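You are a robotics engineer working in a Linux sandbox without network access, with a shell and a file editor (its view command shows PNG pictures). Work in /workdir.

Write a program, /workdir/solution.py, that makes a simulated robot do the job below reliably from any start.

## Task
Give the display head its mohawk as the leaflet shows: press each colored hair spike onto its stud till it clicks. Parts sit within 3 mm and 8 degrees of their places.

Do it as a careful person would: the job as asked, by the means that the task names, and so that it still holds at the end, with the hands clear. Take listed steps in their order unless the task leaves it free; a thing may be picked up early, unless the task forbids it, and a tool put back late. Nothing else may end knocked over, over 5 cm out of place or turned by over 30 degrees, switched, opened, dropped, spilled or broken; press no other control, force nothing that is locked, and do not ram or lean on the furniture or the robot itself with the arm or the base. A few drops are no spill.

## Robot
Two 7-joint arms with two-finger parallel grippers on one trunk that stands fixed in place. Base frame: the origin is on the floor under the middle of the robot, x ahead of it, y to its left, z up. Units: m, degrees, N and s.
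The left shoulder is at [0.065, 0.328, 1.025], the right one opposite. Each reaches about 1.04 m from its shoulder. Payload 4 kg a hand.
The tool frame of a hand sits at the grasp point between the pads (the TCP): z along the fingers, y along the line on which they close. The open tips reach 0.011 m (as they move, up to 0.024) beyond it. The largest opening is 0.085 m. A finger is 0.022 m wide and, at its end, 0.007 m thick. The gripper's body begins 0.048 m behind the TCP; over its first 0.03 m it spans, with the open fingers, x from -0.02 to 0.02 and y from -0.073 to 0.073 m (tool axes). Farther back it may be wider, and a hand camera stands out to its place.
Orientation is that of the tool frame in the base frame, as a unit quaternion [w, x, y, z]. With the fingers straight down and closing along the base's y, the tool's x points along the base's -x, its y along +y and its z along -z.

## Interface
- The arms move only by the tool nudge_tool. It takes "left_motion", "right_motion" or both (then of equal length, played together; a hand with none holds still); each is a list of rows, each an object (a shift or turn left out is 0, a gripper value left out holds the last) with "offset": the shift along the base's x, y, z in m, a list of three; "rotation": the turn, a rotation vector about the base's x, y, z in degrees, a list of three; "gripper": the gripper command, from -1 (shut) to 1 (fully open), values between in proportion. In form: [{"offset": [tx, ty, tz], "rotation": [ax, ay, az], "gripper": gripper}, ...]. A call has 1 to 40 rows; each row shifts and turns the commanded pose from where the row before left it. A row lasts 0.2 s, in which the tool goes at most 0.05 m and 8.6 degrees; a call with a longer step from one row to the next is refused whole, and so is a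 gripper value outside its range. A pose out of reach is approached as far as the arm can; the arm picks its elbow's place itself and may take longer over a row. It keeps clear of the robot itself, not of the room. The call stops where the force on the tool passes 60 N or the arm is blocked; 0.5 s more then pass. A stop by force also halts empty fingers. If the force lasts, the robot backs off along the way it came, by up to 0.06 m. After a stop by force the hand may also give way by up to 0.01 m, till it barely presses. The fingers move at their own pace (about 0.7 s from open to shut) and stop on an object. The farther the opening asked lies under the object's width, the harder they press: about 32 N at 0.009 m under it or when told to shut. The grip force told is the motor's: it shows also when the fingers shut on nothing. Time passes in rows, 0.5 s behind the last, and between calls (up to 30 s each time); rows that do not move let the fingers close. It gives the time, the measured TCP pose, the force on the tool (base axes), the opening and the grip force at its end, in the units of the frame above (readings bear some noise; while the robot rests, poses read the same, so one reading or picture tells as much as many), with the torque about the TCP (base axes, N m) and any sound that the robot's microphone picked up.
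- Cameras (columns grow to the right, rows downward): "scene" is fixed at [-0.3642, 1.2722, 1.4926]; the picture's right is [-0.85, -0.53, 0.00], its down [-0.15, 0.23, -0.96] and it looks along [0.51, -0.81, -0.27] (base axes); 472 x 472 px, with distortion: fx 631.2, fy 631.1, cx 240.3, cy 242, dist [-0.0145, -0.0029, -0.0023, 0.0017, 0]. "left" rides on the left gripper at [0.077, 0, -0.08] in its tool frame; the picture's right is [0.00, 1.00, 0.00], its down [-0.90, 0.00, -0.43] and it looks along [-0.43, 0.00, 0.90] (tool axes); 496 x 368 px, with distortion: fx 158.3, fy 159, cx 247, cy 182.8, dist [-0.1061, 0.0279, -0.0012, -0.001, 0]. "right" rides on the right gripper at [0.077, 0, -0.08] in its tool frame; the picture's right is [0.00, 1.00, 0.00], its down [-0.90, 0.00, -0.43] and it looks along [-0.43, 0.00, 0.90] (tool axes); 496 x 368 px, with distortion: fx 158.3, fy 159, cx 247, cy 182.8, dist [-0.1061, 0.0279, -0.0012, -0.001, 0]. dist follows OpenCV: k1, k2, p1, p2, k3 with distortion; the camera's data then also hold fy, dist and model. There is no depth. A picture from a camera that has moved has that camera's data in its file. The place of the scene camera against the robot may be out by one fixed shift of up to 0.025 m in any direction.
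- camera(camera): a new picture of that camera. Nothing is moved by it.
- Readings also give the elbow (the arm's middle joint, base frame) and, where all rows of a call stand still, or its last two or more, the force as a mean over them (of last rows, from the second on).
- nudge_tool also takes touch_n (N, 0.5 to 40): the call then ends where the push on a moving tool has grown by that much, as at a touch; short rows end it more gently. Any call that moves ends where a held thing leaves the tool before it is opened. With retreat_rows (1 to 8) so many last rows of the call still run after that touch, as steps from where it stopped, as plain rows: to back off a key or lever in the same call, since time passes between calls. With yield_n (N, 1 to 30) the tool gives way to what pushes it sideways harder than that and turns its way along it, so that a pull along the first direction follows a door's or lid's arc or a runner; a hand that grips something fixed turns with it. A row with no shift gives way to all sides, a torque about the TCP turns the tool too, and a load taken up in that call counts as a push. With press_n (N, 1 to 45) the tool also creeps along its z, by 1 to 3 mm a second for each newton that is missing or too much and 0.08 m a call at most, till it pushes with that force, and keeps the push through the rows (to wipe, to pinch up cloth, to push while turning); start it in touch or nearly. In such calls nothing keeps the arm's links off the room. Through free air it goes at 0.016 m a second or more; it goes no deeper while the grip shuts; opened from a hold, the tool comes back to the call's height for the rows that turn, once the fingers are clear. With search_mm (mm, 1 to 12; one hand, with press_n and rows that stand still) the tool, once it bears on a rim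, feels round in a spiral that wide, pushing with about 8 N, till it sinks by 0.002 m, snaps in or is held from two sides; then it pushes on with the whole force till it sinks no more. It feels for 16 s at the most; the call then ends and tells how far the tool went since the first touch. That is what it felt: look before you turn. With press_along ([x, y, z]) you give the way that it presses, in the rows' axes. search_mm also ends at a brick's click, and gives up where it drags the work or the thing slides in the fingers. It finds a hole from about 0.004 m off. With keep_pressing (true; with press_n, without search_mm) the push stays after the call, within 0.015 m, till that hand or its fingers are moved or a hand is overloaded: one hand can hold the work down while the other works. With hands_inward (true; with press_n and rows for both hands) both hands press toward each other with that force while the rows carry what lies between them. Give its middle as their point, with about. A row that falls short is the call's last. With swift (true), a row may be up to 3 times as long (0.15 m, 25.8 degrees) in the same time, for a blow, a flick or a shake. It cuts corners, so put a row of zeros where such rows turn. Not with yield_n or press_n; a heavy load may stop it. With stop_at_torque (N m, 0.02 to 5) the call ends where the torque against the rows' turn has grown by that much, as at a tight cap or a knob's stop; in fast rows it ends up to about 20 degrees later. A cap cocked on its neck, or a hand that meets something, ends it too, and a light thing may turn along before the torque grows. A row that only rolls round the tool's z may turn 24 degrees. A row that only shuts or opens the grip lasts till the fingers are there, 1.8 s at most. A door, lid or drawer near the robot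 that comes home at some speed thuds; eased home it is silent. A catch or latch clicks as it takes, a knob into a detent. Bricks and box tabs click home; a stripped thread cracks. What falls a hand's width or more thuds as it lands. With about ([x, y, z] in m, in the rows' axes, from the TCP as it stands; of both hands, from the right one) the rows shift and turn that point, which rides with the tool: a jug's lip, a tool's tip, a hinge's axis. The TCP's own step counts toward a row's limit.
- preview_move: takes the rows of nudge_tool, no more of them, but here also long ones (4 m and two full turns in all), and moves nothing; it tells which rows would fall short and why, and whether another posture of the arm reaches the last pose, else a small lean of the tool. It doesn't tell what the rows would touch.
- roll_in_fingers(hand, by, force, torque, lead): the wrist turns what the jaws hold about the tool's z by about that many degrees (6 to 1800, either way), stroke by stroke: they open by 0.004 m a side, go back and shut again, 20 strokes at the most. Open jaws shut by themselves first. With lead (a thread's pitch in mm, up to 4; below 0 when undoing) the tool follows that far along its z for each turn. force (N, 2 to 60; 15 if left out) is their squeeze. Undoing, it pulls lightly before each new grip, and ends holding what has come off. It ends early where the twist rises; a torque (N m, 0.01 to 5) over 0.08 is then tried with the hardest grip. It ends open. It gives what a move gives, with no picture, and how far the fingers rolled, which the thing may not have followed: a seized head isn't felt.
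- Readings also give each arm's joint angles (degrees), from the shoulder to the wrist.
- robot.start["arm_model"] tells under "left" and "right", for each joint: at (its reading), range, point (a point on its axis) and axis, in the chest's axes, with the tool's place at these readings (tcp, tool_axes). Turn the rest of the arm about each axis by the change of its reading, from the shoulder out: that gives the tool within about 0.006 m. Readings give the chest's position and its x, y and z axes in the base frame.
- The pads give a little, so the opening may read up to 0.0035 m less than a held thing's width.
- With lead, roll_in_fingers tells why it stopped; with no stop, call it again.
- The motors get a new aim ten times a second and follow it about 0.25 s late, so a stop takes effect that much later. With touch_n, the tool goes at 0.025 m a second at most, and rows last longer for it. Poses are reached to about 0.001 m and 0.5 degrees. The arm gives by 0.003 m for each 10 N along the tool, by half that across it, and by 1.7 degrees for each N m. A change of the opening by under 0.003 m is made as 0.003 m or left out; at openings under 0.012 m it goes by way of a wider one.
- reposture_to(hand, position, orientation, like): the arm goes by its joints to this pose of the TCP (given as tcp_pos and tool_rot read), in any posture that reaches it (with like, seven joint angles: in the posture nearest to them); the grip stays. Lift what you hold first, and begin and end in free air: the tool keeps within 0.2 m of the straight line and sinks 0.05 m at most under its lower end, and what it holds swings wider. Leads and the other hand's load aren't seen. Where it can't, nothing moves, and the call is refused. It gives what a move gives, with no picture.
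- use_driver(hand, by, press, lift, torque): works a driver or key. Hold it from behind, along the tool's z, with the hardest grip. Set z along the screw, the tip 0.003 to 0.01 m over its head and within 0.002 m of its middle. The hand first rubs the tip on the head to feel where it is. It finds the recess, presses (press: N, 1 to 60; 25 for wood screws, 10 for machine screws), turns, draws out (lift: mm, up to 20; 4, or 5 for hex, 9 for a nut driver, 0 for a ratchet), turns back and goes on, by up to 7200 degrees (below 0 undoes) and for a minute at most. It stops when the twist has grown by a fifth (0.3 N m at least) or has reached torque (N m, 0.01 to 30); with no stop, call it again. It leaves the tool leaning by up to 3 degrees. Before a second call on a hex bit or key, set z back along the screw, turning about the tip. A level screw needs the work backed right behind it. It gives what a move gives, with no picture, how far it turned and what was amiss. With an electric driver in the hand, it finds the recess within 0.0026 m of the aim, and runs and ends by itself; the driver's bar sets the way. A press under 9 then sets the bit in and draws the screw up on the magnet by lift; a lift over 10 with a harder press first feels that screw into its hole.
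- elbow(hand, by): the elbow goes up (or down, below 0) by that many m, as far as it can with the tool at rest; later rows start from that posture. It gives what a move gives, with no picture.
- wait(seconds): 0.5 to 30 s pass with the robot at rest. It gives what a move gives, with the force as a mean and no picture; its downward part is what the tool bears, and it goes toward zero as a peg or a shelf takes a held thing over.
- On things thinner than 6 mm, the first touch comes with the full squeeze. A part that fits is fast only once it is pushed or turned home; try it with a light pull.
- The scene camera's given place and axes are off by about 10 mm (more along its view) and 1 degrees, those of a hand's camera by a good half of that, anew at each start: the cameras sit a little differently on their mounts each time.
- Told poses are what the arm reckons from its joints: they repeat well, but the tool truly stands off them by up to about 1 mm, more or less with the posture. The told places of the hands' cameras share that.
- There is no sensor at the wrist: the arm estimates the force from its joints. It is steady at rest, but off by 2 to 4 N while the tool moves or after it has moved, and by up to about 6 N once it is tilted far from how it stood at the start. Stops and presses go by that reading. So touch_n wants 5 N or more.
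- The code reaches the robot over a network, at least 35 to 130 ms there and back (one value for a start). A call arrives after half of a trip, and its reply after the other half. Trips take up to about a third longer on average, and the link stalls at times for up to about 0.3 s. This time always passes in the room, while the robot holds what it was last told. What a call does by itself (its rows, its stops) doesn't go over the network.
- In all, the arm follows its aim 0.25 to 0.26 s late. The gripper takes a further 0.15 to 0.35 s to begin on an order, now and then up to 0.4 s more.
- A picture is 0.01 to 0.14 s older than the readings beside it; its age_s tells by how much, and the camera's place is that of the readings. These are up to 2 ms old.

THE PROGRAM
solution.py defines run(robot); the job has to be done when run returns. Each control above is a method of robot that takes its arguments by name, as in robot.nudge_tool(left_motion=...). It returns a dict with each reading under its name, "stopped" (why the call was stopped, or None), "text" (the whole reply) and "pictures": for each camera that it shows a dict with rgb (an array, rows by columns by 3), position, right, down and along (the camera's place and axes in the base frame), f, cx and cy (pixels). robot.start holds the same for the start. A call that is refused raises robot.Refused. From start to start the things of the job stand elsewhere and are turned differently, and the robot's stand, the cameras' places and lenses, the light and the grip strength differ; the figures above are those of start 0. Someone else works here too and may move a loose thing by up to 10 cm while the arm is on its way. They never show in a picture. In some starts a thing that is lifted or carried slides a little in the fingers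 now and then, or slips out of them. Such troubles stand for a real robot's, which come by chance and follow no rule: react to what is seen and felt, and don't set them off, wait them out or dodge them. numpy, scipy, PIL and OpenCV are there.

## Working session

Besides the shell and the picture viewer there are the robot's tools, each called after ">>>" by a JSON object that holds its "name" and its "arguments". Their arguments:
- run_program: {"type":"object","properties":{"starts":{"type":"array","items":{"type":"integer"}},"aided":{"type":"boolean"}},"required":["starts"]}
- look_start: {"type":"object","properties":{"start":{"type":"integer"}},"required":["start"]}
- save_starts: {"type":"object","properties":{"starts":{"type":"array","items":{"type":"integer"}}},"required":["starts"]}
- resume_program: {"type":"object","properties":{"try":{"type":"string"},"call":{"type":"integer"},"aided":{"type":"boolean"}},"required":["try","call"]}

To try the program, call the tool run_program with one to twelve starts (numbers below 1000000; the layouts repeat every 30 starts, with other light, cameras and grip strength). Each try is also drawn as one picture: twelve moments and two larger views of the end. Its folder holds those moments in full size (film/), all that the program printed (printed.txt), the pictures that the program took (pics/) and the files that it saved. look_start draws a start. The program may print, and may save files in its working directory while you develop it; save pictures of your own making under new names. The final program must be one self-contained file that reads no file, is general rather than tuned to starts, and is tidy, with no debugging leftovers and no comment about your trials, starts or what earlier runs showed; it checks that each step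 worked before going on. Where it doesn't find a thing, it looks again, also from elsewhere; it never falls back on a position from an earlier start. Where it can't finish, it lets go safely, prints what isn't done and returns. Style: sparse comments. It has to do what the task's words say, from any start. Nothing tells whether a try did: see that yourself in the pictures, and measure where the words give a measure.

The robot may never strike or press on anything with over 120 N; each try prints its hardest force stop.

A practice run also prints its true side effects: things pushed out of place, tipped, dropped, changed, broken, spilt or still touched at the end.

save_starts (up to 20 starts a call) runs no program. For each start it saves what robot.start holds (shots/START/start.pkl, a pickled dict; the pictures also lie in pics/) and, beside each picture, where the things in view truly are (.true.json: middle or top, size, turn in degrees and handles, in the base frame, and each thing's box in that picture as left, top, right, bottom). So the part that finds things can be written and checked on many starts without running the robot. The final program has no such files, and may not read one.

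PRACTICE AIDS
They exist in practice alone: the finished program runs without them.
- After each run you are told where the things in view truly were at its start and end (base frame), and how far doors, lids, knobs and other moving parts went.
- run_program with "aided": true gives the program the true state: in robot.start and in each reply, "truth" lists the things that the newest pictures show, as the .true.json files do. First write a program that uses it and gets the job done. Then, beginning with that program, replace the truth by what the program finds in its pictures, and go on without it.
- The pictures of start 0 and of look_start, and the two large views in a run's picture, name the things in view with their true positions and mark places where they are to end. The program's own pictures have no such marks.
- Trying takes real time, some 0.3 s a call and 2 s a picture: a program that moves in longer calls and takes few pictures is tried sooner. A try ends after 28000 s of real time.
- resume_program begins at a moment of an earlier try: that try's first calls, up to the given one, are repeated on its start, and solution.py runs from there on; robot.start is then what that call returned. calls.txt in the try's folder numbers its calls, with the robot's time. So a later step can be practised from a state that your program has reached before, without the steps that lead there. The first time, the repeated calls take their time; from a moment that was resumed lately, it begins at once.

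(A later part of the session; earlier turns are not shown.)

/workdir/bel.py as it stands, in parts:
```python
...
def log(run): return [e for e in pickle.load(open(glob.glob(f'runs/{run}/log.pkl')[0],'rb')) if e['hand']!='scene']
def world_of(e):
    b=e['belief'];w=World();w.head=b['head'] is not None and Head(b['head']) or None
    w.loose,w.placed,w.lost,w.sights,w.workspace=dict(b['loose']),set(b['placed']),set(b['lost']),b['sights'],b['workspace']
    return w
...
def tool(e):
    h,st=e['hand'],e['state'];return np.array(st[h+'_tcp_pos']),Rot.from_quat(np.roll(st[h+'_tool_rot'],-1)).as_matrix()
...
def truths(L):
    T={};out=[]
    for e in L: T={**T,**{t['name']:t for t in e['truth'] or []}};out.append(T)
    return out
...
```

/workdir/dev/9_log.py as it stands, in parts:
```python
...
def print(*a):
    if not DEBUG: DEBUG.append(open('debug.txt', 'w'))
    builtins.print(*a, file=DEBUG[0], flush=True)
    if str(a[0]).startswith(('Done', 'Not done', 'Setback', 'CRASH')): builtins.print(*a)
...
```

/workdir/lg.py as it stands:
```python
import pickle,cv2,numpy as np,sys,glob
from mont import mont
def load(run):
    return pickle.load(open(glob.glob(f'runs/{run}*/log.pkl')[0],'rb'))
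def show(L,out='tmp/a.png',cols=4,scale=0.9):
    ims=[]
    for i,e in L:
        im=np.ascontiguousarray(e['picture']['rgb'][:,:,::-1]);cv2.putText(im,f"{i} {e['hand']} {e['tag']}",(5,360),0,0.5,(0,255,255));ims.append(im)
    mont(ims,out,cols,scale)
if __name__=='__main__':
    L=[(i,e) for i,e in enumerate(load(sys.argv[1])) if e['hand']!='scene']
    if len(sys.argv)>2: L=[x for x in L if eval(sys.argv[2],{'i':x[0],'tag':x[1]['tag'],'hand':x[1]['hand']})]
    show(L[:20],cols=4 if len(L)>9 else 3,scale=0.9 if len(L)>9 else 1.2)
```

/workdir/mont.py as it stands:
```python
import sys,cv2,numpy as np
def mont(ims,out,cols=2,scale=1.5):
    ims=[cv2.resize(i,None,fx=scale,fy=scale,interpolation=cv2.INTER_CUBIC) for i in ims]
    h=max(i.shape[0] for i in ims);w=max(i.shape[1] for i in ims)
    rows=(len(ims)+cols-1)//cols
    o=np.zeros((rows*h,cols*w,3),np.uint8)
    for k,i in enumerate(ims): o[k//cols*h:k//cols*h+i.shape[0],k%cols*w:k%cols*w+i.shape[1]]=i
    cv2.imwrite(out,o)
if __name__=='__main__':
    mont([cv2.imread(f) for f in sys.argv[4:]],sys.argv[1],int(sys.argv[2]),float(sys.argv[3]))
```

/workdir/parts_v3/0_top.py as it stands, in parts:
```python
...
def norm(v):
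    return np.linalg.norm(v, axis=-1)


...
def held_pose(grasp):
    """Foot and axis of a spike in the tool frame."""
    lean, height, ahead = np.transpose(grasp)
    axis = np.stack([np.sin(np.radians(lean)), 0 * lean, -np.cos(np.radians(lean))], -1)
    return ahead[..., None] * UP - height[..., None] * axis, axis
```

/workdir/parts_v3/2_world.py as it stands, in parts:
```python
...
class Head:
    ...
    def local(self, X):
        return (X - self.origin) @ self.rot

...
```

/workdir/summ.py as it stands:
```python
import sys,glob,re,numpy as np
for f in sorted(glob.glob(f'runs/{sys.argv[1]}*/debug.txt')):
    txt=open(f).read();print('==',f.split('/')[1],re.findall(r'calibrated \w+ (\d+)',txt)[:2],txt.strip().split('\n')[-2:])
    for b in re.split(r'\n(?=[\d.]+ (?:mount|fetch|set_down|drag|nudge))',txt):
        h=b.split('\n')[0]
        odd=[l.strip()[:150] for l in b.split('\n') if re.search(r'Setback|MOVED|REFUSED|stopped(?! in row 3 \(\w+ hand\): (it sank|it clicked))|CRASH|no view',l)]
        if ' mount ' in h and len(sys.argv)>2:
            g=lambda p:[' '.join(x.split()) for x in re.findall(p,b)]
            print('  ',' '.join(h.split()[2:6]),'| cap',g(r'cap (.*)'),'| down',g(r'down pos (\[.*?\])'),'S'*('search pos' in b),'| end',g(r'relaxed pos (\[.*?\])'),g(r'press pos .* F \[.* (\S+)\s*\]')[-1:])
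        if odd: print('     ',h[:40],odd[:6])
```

>>> {"name": "run_program", "arguments": {"starts": [3,4,6,8], "aided": true}}

```text
start 3: the program ran to its end; ended at 1543 s after 748 calls; force stops 0; side effects: none; picture: runs/017_start3/film.png
truly, at the start (base frame, m): display head middle [0.656, 0.094, 0.849], turned -78.0 degrees; purple hair spike middle [0.667, -0.055, 0.775], turned -115.0 degrees; green hair spike middle [0.732, 0.257, 0.781], turned -70.0 degrees; red hair spike middle [0.715, -0.144, 0.786], turned -89.0 degrees; yellow hair spike middle [0.66, 0.233, 0.788], turned -96.0 degrees; blue hair spike middle [0.602, 0.251, 0.786], turned -58.0 degrees; pink hair spike middle [0.561, -0.06, 0.781], turned -64.0 degrees; orange hair spike middle [0.674, 0.314, 0.775], turned -78.0 degrees; filter cap middle [0.557, 0.559, 0.901], turned -78.0 degrees; cordless hairdryer middle [0.617, 0.571, 0.825], turned -78.0 degrees
truly, at the end (base frame, m): display head middle [0.656, 0.094, 0.849], turned -78.0 degrees; purple hair spike middle [0.634, 0.192, 0.95], turned -172.0 degrees; green hair spike middle [0.589, 0.106, 0.766], turned 29.0 degrees; red hair spike middle [0.647, 0.134, 1.002], turned -90.0 degrees; yellow hair spike middle [0.66, 0.233, 0.788], turned -96.0 degrees; blue hair spike middle [0.602, 0.251, 0.786], turned -58.0 degrees; pink hair spike middle [0.561, -0.06, 0.781], turned -64.0 degrees; orange hair spike middle [0.674, 0.314, 0.775], turned -78.0 degrees; filter cap middle [0.557, 0.559, 0.901], turned -78.0 degrees; cordless hairdryer middle [0.617, 0.571, 0.825], turned -78.0 degrees; scrap tray middle [0.55, 0.736, 0.754], turned -78.0 degrees
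Setback test: let go of green at [-59.5 111.9 284.1] 424.4
Setback: the green spike slipped out
Setback: no way to take green
Setback: no way to take green
Setback: no way to take green
Setback: no way to take green
Setback: no way to take green
Not done: green, yellow, blue, pink, orange

start 4: the program ran to its end; ended at 1300 s after 644 calls; force stops 0; side effects: mohawk yellow on the floor; picture: runs/017_start4/film.png
truly, at the start (base frame, m): display head middle [0.651, -0.07, 0.849], turned -94.0 degrees; purple hair spike middle [0.752, -0.234, 0.775], turned -91.0 degrees; green hair spike middle [0.591, 0.163, 0.781], turned -122.0 degrees; red hair spike middle [0.678, -0.283, 0.786], turned -98.0 degrees; yellow hair spike middle [0.716, 0.072, 0.788], turned -68.0 degrees; blue hair spike middle [0.523, 0.033, 0.786], turned -90.0 degrees; pink hair spike middle [0.526, -0.18, 0.781], turned -130.0 degrees; orange hair spike middle [0.642, 0.094, 0.775], turned -63.0 degrees
truly, at the end (base frame, m): display head middle [0.65, -0.069, 0.849], turned -93.0 degrees; purple hair spike middle [0.656, 0.031, 0.95], turned -101.0 degrees; green hair spike middle [0.655, 0.006, 0.98], turned -127.0 degrees; red hair spike middle [0.653, -0.028, 1.002], turned -60.0 degrees; yellow hair spike middle [0.248, 0.126, 0.009], turned -86.0 degrees; blue hair spike middle [0.523, 0.033, 0.786], turned -90.0 degrees; pink hair spike middle [0.526, -0.18, 0.781], turned -130.0 degrees; orange hair spike middle [0.644, -0.17, 0.95], turned -134.0 degrees; filter cap middle [0.684, 0.404, 0.901], turned -94.0 degrees
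Setback test: let go of purple at [ 106.5 -162.4  111.4] 326.7
Setback: the purple spike slipped out
Setback: the yellow spike slipped out
Setback: not in sight: yellow
Setback: not in sight: yellow
Setback: not in sight: yellow
Setback: not in sight: yellow
Setback: stopped (left hand): the held thing left the tool; the commanded pose is now the measured one
Setback: not in sight: yellow
Not done: yellow, blue, pink

start 6: the program ran to its end; ended at 1008 s after 529 calls; force stops 0; side effects: none; picture: runs/017_start6/film.png
truly, at the start (base frame, m): display head middle [0.641, -0.152, 0.849], turned -99.0 degrees; purple hair spike middle [0.639, -0.312, 0.775], turned -93.0 degrees; green hair spike middle [0.535, -0.014, 0.781], turned -72.0 degrees; red hair spike middle [0.515, -0.366, 0.786], turned -120.0 degrees; yellow hair spike middle [0.784, -0.009, 0.788], turned -135.0 degrees; blue hair spike middle [0.599, 0.02, 0.786], turned -89.0 degrees; pink hair spike middle [0.575, -0.288, 0.781], turned -133.0 degrees; orange hair spike middle [0.616, 0.096, 0.775], turned -110.0 degrees; filter cap middle [0.712, 0.318, 0.901], turned -99.0 degrees; cracked fan middle [0.717, 0.155, 0.75], turned -99.0 degrees
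truly, at the end (base frame, m): display head middle [0.641, -0.152, 0.849], turned -98.0 degrees; purple hair spike middle [0.655, -0.052, 0.95], turned -12.0 degrees; green hair spike middle [0.652, -0.077, 0.98], turned -68.0 degrees; red hair spike middle [0.647, -0.111, 1.002], turned -122.0 degrees; yellow hair spike middle [0.641, -0.152, 1.011], turned -25.0 degrees; blue hair spike middle [0.635, -0.192, 1.002], turned -19.0 degrees; pink hair spike middle [0.629, -0.227, 0.98], turned -137.0 degrees; orange hair spike middle [0.626, -0.251, 0.95], turned 158.0 degrees; filter cap middle [0.712, 0.318, 0.901], turned -99.0 degrees
Setback test: let go of purple at [  21.  -166.2  149.9] 248.3
Setback: the purple spike slipped out
Done.

start 8: the program ran to its end; ended at 1215 s after 616 calls; force stops 0; side effects: mohawk blue on the floor; picture: runs/017_start8/film.png
truly, at the start (base frame, m): display head middle [0.669, 0.102, 0.849], turned -78.0 degrees; purple hair spike middle [0.836, -0.022, 0.775], turned -91.0 degrees; green hair spike middle [0.537, 0.223, 0.781], turned -69.0 degrees; red hair spike middle [0.653, -0.12, 0.786], turned -49.0 degrees; yellow hair spike middle [0.692, 0.263, 0.788], turned -71.0 degrees; blue hair spike middle [0.556, 0.273, 0.786], turned -101.0 degrees; pink hair spike middle [0.713, -0.099, 0.781], turned -55.0 degrees; orange hair spike middle [0.76, 0.314, 0.775], turned -98.0 degrees; filter cap middle [0.567, 0.566, 0.901], turned -78.0 degrees
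truly, at the end (base frame, m): display head middle [0.669, 0.102, 0.849], turned -78.0 degrees; purple hair spike middle [0.647, 0.2, 0.95], turned -11.0 degrees; green hair spike middle [0.652, 0.176, 0.98], turned -34.0 degrees; red hair spike middle [0.66, 0.142, 1.002], turned -49.0 degrees; yellow hair spike middle [0.669, 0.102, 1.011], turned 29.0 degrees; blue hair spike middle [0.11, -0.891, 0.009], turned -154.0 degrees; pink hair spike middle [0.713, -0.099, 0.781], turned -55.0 degrees; orange hair spike middle [0.69, 0.004, 0.95], turned -109.0 degrees; filter cap middle [0.567, 0.566, 0.901], turned -78.0 degrees; cordless hairdryer middle [0.627, 0.579, 0.825], turned -78.0 degrees; scrap tray middle [0.558, 0.743, 0.754], turned -78.0 degrees
Setback test: let go of blue at [-62.7 -58.7 291.2] 656.8
Setback: the blue spike slipped out
Setback: not in sight: blue
Setback: not in sight: blue
Setback: not in sight: blue
Setback: not in sight: blue
Setback: not in sight: blue
Not done: blue, pink
```

```bash
cd /workdir; python summ.py 017 v | cut -c1-330; grep -n -B14 -A6 "yellow spike slipped" runs/017_start4/debug.txt | cut -c1-220
```

```text
== 017_start3 ['1829', '1766'] ['Not done: green, yellow, blue, pink, orange', 'time 1543.3']
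   red right [45. 30. | cap ['[ 0.4 0.3 -0. ] 0.9 70', '[ 0.7 0.5 -0. ] 1.0 60'] | down ['[ 0. -0.2 0.4]']  | end ['[ 0.1 0.2 -0.8]'] ['17.7']
   purple right [55. 30. | cap ['[ 0.4 0.2 -0. ] 0.55 53', '[ 0.9 0.6 -0.1] 0.82 34'] | down ['[ 0.2 -0.9 5.2]'] S | end ['[ 0.8 -0.4 -1.6]'] ['23.3']
   green left [25. 46. | cap [] | down []  | end [] []
      417.8 mount green left [25. 46. 12.] [ 0 ['Setback test: let go of green at [-59.5 111.9 284.1] 424.4', 'Setback: the green spike slipped out', 'T MOVED green hair spike [-143. -151.  -15.] 96 446.5 search', 'Setback: no way to take green', 'Setback: no way to take green', 'Setback: no way to take green']
== 017_start4 ['1470', '1831'] ['Not done: yellow, blue, pink', 'time 1300.0']
   red right [45. 30. | cap ['[-0.5 0.3 -0. ] 0.81 68', '[-0.6 0.1 -0. ] 1.0 68'] | down ['[-0.7 -1.1 0.6]']  | end ['[-0.2 -1.4 -0.8]'] ['25.4']
      298.8 fetch purple right [45. 30. 12.] [ ['Setback test: let go of purple at [ 106.5 -162.4  111.4] 326.7', 'Setback: the purple spike slipped out', 'T MOVED purple hair spike [  6. -10.   0.] 0 350.4 search']
   purple right [55. 30. | cap ['[-0.6 0.7 -0. ] 0.65 51', '[-0.7 1.3 -0.1] 1.0 31'] | down ['[-0.8 -0.3 5.8]'] S | end ['[-1.2 -0.9 -1.5]'] ['27.1']
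   green left [25. 38. | cap ['[-0. 0.6 0. ] 1.0 70', '[-0.3 1.1 0. ] 1.0 110'] | down ['[0.5 0.8 0.1]']  | end ['[-0.3 1. -1.1]'] ['27.8']
   orange right [45. 30. | cap ['[1. 0.7 0. ] 0.92 73', '[0.6 1.6 0.1] 1.0 60'] | down ['[ 0.2 -0.5 2. ]']  | end ['[ 0. -0.8 0.6]'] ['26.8']
      660.3 fetch yellow left [45. 46. 12.] [- ["698.8 nudge_tool ['stopped in row 5 (left hand): the held thing left the tool; the commanded pose is now the measured one']", 'Setback: the yellow spike slipped out', 'T MOVED yellow hair spike [-287. -101.  114.] 4 722.0 search', 'T MOVED yellow hair spike [117. 218.   8.] 4 740.
== 017_start6 ['1173', '1642'] ['Done.', 'time 1008.3']
      210.7 fetch purple right [35. 30. 12.] [ ['Setback test: let go of purple at [  21.  -166.2  149.9] 248.3', 'Setback: the purple spike slipped out', 'T MOVED purple hair spike [-32. -54. -25.] 93 270.1 search']
   green left [45. 30. | cap ['[ 0.1 -0.6 0. ] 0.93 59', '[-0.5 -0.5 0. ] 1.0 69'] | down ['[ 0.7 -0.2 1. ]']  | end ['[ 0.5 -0.1 -0. ]'] ['16.4']
      409.3 set_down purple right [94. 26. 20. ['T MOVED purple hair spike [   1.    1. -111.] 93 440.0 inspect']
   red right [35. 30. | cap ['[-0. -0.8 0. ] 1.0 53', '[-0.5 -0.8 0. ] 1.0 73'] | down ['[0.2 0.4 1.5]']  | end ['[-0.2 0.7 0.2]'] ['20.1']
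      550.0 set_down purple right [58.  26.  2 ['T MOVED purple hair spike [  -1.    2. -108.] 0 597.9 inspect']
   purple left [45. 39.9 | cap ['[-0.4 -0.8 0. ] 1.0 46', '[-0.7 -1.2 0.1] 0.71 78'] | down ['[0.5 0.4 2. ]']  | end ['[0.1 0.8 0.9]'] ['20.']
   yellow right [45. 30. | cap ['[ 0. -0.2 0. ] 1.0 50', '[-0.2 -0.4 0. ] 1.0 80'] | down ['[-0. 0.1 0.5]']  | end ['[ 0.2 0.5 -0.9]'] ['20.2']
   blue right [45. 30. | cap ['[-0.5 0.2 0. ] 1.0 56', '[-0.6 0.4 0. ] 1.0 91'] | down ['[-0.2 -0.1 0.2]']  | end ['[-0.2 0.5 -0.9]'] ['23.4']
   pink right [35. 30. | cap ['[-1.2 0. 0. ] 1.0 80', '[-1.4 0.5 0. ] 1.0 107'] | down ['[ 0.3 -0.6 0.7]']  | end ['[ 0.3 -0.2 -0.5]'] ['26.2']
      888.7 mount pink right [35. 30. 12.] [-0 ['REFUSED [-20.  39.  -5.  89.  89. -85. -42.] [ -8.  43. -15. 100.  46. -84. -27.]']
   orange right [25. 39.9 | cap ['[-0.5 0.3 0. ] 0.95 64', '[-0.9 0.5 0. ] 1.0 81'] | down ['[0.4 0.4 0.4]']  | end ['[-0. 0.2 -0.6]'] ['21.1']
== 017_start8 ['1580', '1857'] ['Not done: blue, pink', 'time 1214.7']
   purple left [45. 30. | cap ['[-0.2 -0.6 0. ] 0.74 47', '[ 0.3 -0.8 0. ] 0.72 36'] | down ['[0.6 0. 1.3]']  | end ['[0.3 0.4 0.3]'] ['20.6']
   green left [35. 30. | cap ['[ 0.6 -1.2 0. ] 0.86 57', '[-0.2 -0.9 0. ] 1.0 62'] | down ['[0.5 0.1 1.3]']  | end ['[0.2 0.5 0.1]'] ['23.2']
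   red right [55. 30. | cap ['[-0.2 0. -0. ] 0.72 40', '[ 0.3 -0.1 0. ] 1.0 28'] | down ['[0.6 0.4 0.3]']  | end ['[ 0.9 0.6 -0.8]'] ['22.6']
   yellow left [45. 46. | cap ['[-0.5 -0.3 0. ] 0.97 63', '[-0.4 -0.2 0. ] 1.0 83'] | down ['[-0.1 -0.4 1.2]']  | end ['[ 0.2 -0.6 -0.1]'] ['19.7']
   orange left [55. 30. | cap ['[-0.7 -0.2 0. ] 0.94 78', '[-0.4 0.1 -0. ] 1.0 17'] | down ['[-0.7 0.2 1. ]']  | end ['[-0.4 -0.2 -0.7]'] ['25.1']
   blue right [45. 30. | cap [] | down []  | end [] []
      649.6 mount blue right [45. 30. 12.] [-0 ['Setback test: let go of blue at [-62.7 -58.7 291.2] 656.8', 'Setback: the blue spike slipped out', 'T MOVED blue hair spike [ -446. -1164.  -777.] 95 677.0 search', 'Setback: not in sight: blue', 'Setback: not in sight: blue', 'Setback: not in sight: blue']
84-   cap [0.6 1.6 0.1] 1.0 60
85-      down pos [ 0.2 -0.5  2. ] F [-2.9 -1.   9. ] 22.4
86-      press pos [-0.  -0.5  2. ] F [-3.5 -0.6 13.4] 22.4
87-      press pos [-0.3 -0.7  1.9] F [-2.1 -0.  18.4] 22.4
88-      press pos [-0.5 -0.9  1.9] F [-2.5  0.2 22.9] 22.4
89-       625.8 nudge_tool ['heard: snap']
90-      press pos [-0.5 -0.7  0.5] F [-2.8  0.9 26.8] 22.4
91-      relaxed pos [ 0.  -0.8  0.6] F [ 0.  -2.3  0.7] 22.4
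92-   order ('yellow', 'blue', 'pink') [1.35, 0.47, 0.96]
93-660.3 fetch yellow left [45. 46. 12.] [-0.5  0.9  0. ] 0.04 [  5.  47.  -0.  80. -60.  44. 101.]
94-   refine [-2.  -0.2 -0. ] 1.0 32 1.0
95-   refine [-2.  -0.4 -0. ] 1.0 75 1.0
96-   refine [-2.  -0.7  0. ] 1.0 137 1.0
97-       698.8 nudge_tool ['stopped in row 5 (left hand): the held thing left the tool; the commanded pose is now the measured one']
98:Setback: the yellow spike slipped out
99-   T MOVED yellow hair spike [-287. -101.  114.] 4 722.0 search
100-   T MOVED yellow hair spike [117. 218.   8.] 4 740.2 search
101-   T MOVED yellow hair spike [ 97. -49. -59.] 15 744.1 search
102-   T MOVED yellow hair spike [ 66. -23.  75.] 26 750.9 search
103-   T MOVED yellow hair spike [-216.   37.   78.] 15 757.3 search
104-   T MOVED yellow hair spike [130. -17.   4.] 24 761.5 search
```

View /workdir/runs/017_start4/film.png

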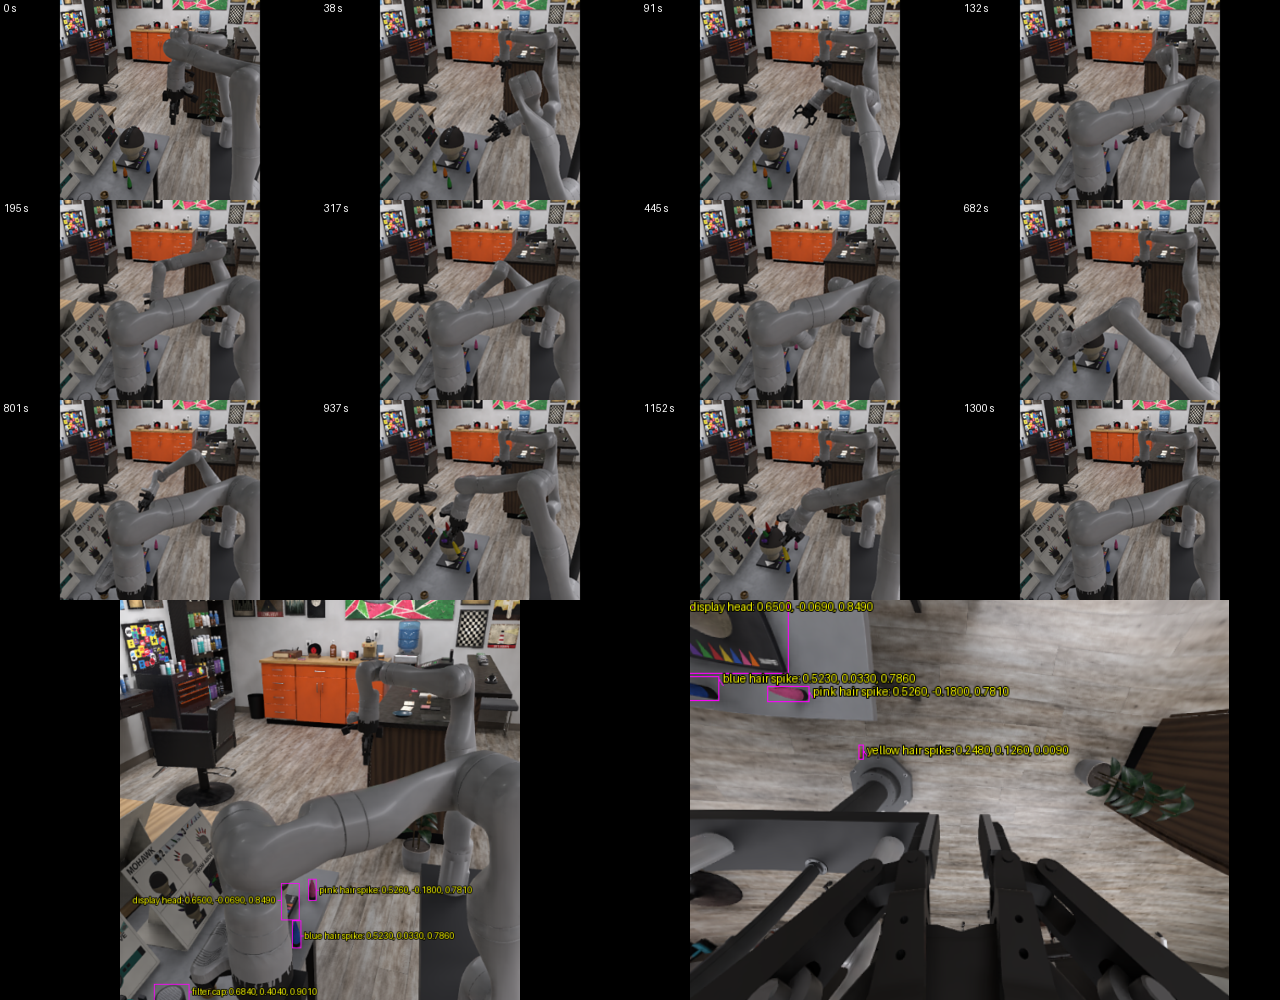

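```bash
cd /workdir && sed -n 93,175p runs/017_start4/debug.txt | cut -c1-170; python - <<'EOF'
exec(open('bel.py').read())
L=log('017_start4')
for i,e in enumerate(L):
    st=e['state']
    if 680<st['time']<800:
        T={t['name']:t for t in e['truth'] or []}.get('yellow hair spike')
        p,R=tool(e)
        print(i,e['tag'],e['hand'],st['time'],st['left_grip_width'],st['left_gripper_force'],T and ((np.array(T['centre'])-p)@R*1000).round(1),T and T['tilt'])
print('nominal centre',(held_pose(np.array([45,.046,.012]))[0]+held_pose(np.array([45,.046,.012]))[1]*.048)*1000)
EOF
```

```text
660.3 fetch yellow left [45. 46. 12.] [-0.5  0.9  0. ] 0.04 [  5.  47.  -0.  80. -60.  44. 101.]
   refine [-2.  -0.2 -0. ] 1.0 32 1.0
   refine [-2.  -0.4 -0. ] 1.0 75 1.0
   refine [-2.  -0.7  0. ] 1.0 137 1.0
       698.8 nudge_tool ['stopped in row 5 (left hand): the held thing left the tool; the commanded pose is now the measured one']
Setback: the yellow spike slipped out
   T MOVED yellow hair spike [-287. -101.  114.] 4 722.0 search
   T MOVED yellow hair spike [117. 218.   8.] 4 740.2 search
   T MOVED yellow hair spike [ 97. -49. -59.] 15 744.1 search
   T MOVED yellow hair spike [ 66. -23.  75.] 26 750.9 search
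   T MOVED yellow hair spike [-216.   37.   78.] 15 757.3 search
   T MOVED yellow hair spike [130. -17.   4.] 24 761.5 search
   T MOVED yellow hair spike [-253.  423.   67.] 45 778.8 search
Setback: not in sight: yellow
   T MOVED yellow hair spike [  49. -606. -163.] 6 890.8 search
   T MOVED yellow hair spike [119. 230.  -5.] 2 910.5 search
   T MOVED yellow hair spike [124.  -4. -22.] 8 914.6 search
   T MOVED yellow hair spike [ 46. -44.  34.] 19 921.2 search
   T MOVED yellow hair spike [-201.   22.   82.] 19 927.6 search
   T MOVED yellow hair spike [118. -20.   7.] 24 931.6 search
Setback: not in sight: yellow
   T MOVED yellow hair spike [-198. -161. -104.] 2 946.8 search
   T MOVED yellow hair spike [113. 204.   5.] 6 965.7 search
   no view left (80, 45, 0.34, 0)
   T MOVED yellow hair spike [171. -50.  42.] 19 972.8 search
   T MOVED yellow hair spike [-218.   19.   55.] 19 979.5 search
   T MOVED yellow hair spike [130. -15.   1.] 26 983.5 search
   T MOVED yellow hair spike [-252.  425.   65.] 48 1003.0 search
Setback: not in sight: yellow
   T MOVED yellow hair spike [  60. -594. -161.] 1 1116.1 search
   T MOVED yellow hair spike [105. 218. -13.] 4 1135.5 search
   T MOVED yellow hair spike [151. -51. -19.] 17 1140.8 search
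   T MOVED yellow hair spike [39. -3. 31.] 19 1144.6 search
   T MOVED yellow hair spike [-233.   25.   87.] 21 1152.0 search
   T MOVED yellow hair spike [131. -18.   3.] 27 1156.2 search
Setback: not in sight: yellow
   T MOVED yellow hair spike [-197. -161.  -82.] 4 1170.5 search
       1184.5 reposture_to ['heard: thud, thud', 'stopped (left hand): the held thing left the tool; the commanded pose is now the measured one']
Setback: stopped (left hand): the held thing left the tool; the commanded pose is now the measured one
   T MOVED yellow hair spike [-179.  150. -907.] 95 1200.9 search
   no view left (80, 45, 0.34, 0)
Setback: not in sight: yellow
Not done: yellow, blue, pink
time 1300.0
49 fetch yellow left 683.4 0.0401 0.0 [-76.6   1.   88.6] 0
50 fetch yellow left 688.3 0.0401 0.0 [-32.9   1.1  45.7] 0
51 fetch yellow left 693.7 0.0401 0.0 [ 1.5  0.5 11.7] 0
52 search left 722.0 0.0091 33.6 [-30.3   0.4  45.2] 4
53 search left 740.2 0.0091 33.4 [-30.5   0.4  44.8] 4
54 search left 744.1 0.0091 33.7 [-29.9  -0.2  45.2] 15
55 search left 750.9 0.0091 33.7 [-30.3   0.4  44.8] 26
56 search left 757.3 0.0091 34.0 [-30.    0.4  44.5] 15
57 search left 761.5 0.0091 33.7 [-30.2   0.   44.9] 24
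58 search right 778.8 0.0091 33.8 [  25.7 -606.1 -128.3] 45
59 search right 797.6 0.0091 33.8 [ 419.3 -733.2  265.1] 45
nominal centre [ 1.41  0.   10.59]
```

```bash
cd /workdir && sed -n '/Setback test/,/orange/p' runs/017_start6/debug.txt | cut -c1-200 | head -70; python - <<'EOF'
exec(open('bel.py').read())
L=log('017_start3')
e=L[-1];w=world_of(e);f,a=w.loose['green'];print(w.head.local(f)*1000,a@w.head.rot)
T=truths(L)[-1];print(T['green hair spike'], w.head.local(np.array(T['green hair spike']['centre']))*1000, w.head.local(f+a*.041)*1000)
print([(i,e['tag']) for i,e in enumerate(L) if e['tag']=='search'])
EOF
python lg.py 017_start3 "tag=='search' or i>=len([1]*88) and i<93"
```

```text
Setback test: let go of purple at [  21.  -166.2  149.9] 248.3
Setback: the purple spike slipped out
   T MOVED purple hair spike [-32. -54. -25.] 93 270.1 search
   order ('green', 'purple', 'red') [0.36, 10.29, 0.56]
315.9 fetch green left [45. 30. 12.] [-0.8 -0.6 -0. ] 0.04 [  59.   46.    0.   85.   53.   62. -122.]
   refine [-0.8 -0.7 -0. ] 1.0 35 1.0
   refine [-0.6 -0.5 -0. ] 0.92 83 0.49
   refine [-0.7 -0.7 -0. ] 0.82 154 0.79
335.9 mount green left [45. 30. 12.] [-0.8 -0.5  0.4] 0.028 [  44.   30.   -0.   81.   26.   44. -101.]
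   T in hand [ 0.6 -0.5 -0.1] tilt 34 34.0
   cap [ 0.1 -0.6  0. ] 0.93 59
   in hand [-0.5  0.6  0.3] 0.85 0.0218
   T in hand [0.1 0.4 0.2] tilt 34 34.0
   in hand [-0.7  0.5  0.5] 0.81 0.0218
   cap [-0.5 -0.5  0. ] 1.0 69
      down pos [ 0.7 -0.2  1. ] F [-2.  -0.2  8.8] 21.8
      press pos [ 0.7 -0.1  0.9] F [-2.3  0.4 13.2] 21.8
       352.8 nudge_tool ['heard: snap']
      press pos [ 0.4 -0.2 -0.1] F [-3.3  1.6 16.4] 21.8
      relaxed pos [ 0.5 -0.1 -0. ] F [-0.1 -0.3  3.2] 21.8
   order ('purple', 'red') [10.28, 0.56]
387.2 fetch purple right [94. 26. 20.] [0. 0. 1.] 0.04 [  -3.   41.   -0.   78.    1.   61. -106.]
   refine [ 0.8  0.5 -0.2] 0.95 73 1.0
   refine [ 0.6  0.8 -0.7] 0.97 168 1.0
   refine [ 0.6  1.4 -1.8] 0.97 294 1.0
409.3 set_down purple right [94. 26. 20.] [0. 0. 1.] 0.04 [  33.   41.   -0.   78.    0.   61. -131.]
   T in hand [-1.7  0.9 -0.1] tilt 97 94.1
   in hand [-2.1 -0.1  2.3] 1.0 0.0218
   order ('red', 'purple') [0.56, 10.29]
   T MOVED purple hair spike [   1.    1. -111.] 93 440.0 inspect
440.0 fetch red right [35. 30. 12.] [-0.2 -1.   0. ] 0.04 [-28.  34.   0. 103. -42.  58. 127.]
   refine [ 0.1  0.6 -0. ] 1.0 34 1.0
   refine [ 0.2  0.4 -0. ] 1.0 82 1.0
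   refine [ 0.2  0.7 -0. ] 1.0 154 1.0
474.4 mount red right [35. 30. 12.] [-0.2 -0.9  0.3] 0.028 [ 16.  28.   0.  74. -15.  66.  61.]
   T in hand [ 1.3 -0.2  0.8] tilt 17 17.2
   cap [-0.  -0.8  0. ] 1.0 53
   in hand [-0.5  0.3  1.4] 0.95 0.0226
   T in hand [ 0.9 -1.1  0.9] tilt 17 16.8
   in hand [-0.1  0.2  0.6] 0.95 0.0226
   cap [-0.5 -0.8  0. ] 1.0 73
      down pos [0.2 0.4 1.5] F [-1.   0.8  5. ] 22.6
      press pos [-0.   0.4  1.4] F [0.2 1.7 8.7] 22.6
      press pos [-0.2  0.5  1.4] F [-1.2 -0.3 13.2] 22.6
      press pos [-0.3  0.4  1.2] F [-0.6 -1.  17.9] 22.6
       496.7 nudge_tool ['heard: snap']
      press pos [-0.6  0.4  0.1] F [-0.5 -0.4 20.1] 22.6
      relaxed pos [-0.2  0.7  0.2] F [-0.1  2.4 -1.5] 22.6
   order ('purple',) [10.29]
522.3 fetch purple right [58.  26.  22.5] [-0.2  0.   1. ] 0.04 [ 45.  37.  42. 115. -86.  52. -42.]
   refine [ 0.2  0.4 -3.9] 1.0 88 1.0
   refine [ 0.2  0.4 -2.9] 1.0 182 1.0
   refine [-0.1 -0.1 -0.6] 0.96 281 0.81
550.0 set_down purple right [58.  26.  22.5] [-0.6  0.8  0. ] 0.04 [  72.   55.   31.   85.   32.   68. -126.]
   T in hand [-2.1  0.1  0.7] tilt 2 0.2
   in hand [ 0.   0.3 -0.9] 0.93 0.0226
   order ('purple',) [0.88]
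   T MOVED purple hair spike [  -1.    2. -108.] 0 597.9 inspect
597.9 fetch purple left [45.  39.9 12. ] [-0.5  0.9  0. ] 0.04 [ 58.  41.  38. 106. -99.  47. 115.]
   refine [-0.8  1.2 -0. ] 1.0 33 1.0
   refine [-0.8  1.5 -0. ] 1.0 77 1.0
   refine [-1.1  1.6 -0. ] 0.91 139 0.98
634.2 mount purple left [45.  39.9 12. ] [-0.6  0.5 -0.6] 0.028 [   4.   52.    0.  108. -111.   81.  132.]
   T in hand [ 0.1 -0.1  0.5] tilt 51 51.0
   cap [-0.4 -0.8  0. ] 1.0 46
   in hand [0.4 0.6 1.1] 0.57 0.0215
   T in hand [-0.3 -0.4  0.8] tilt 51 51.0
   in hand [1.2 0.5 0.1] 0.78 0.0215
   cap [-0.7 -1.2  0.1] 0.71 78
      down pos [0.5 0.4 2. ] F [-3.4 -0.1 10.2] 21.5
[-58.85  65.07  28.78] [-0.07 -0.99 -0.11]
{'name': 'green hair spike', 'centre': [0.589, 0.106, 0.766], 'size': [0.024, 0.024, 0.082], 'yaw': 29.0, 'tilt': 96, 'foot_top_z': [0.746, 0.785]} [-62.03  26.75  26.  ] [-61.88  24.45  24.17]
[(34, 'search'), (35, 'search'), (36, 'search'), (37, 'search'), (38, 'search'), (39, 'search'), (40, 'search')]
```

View /workdir/tmp/a.png

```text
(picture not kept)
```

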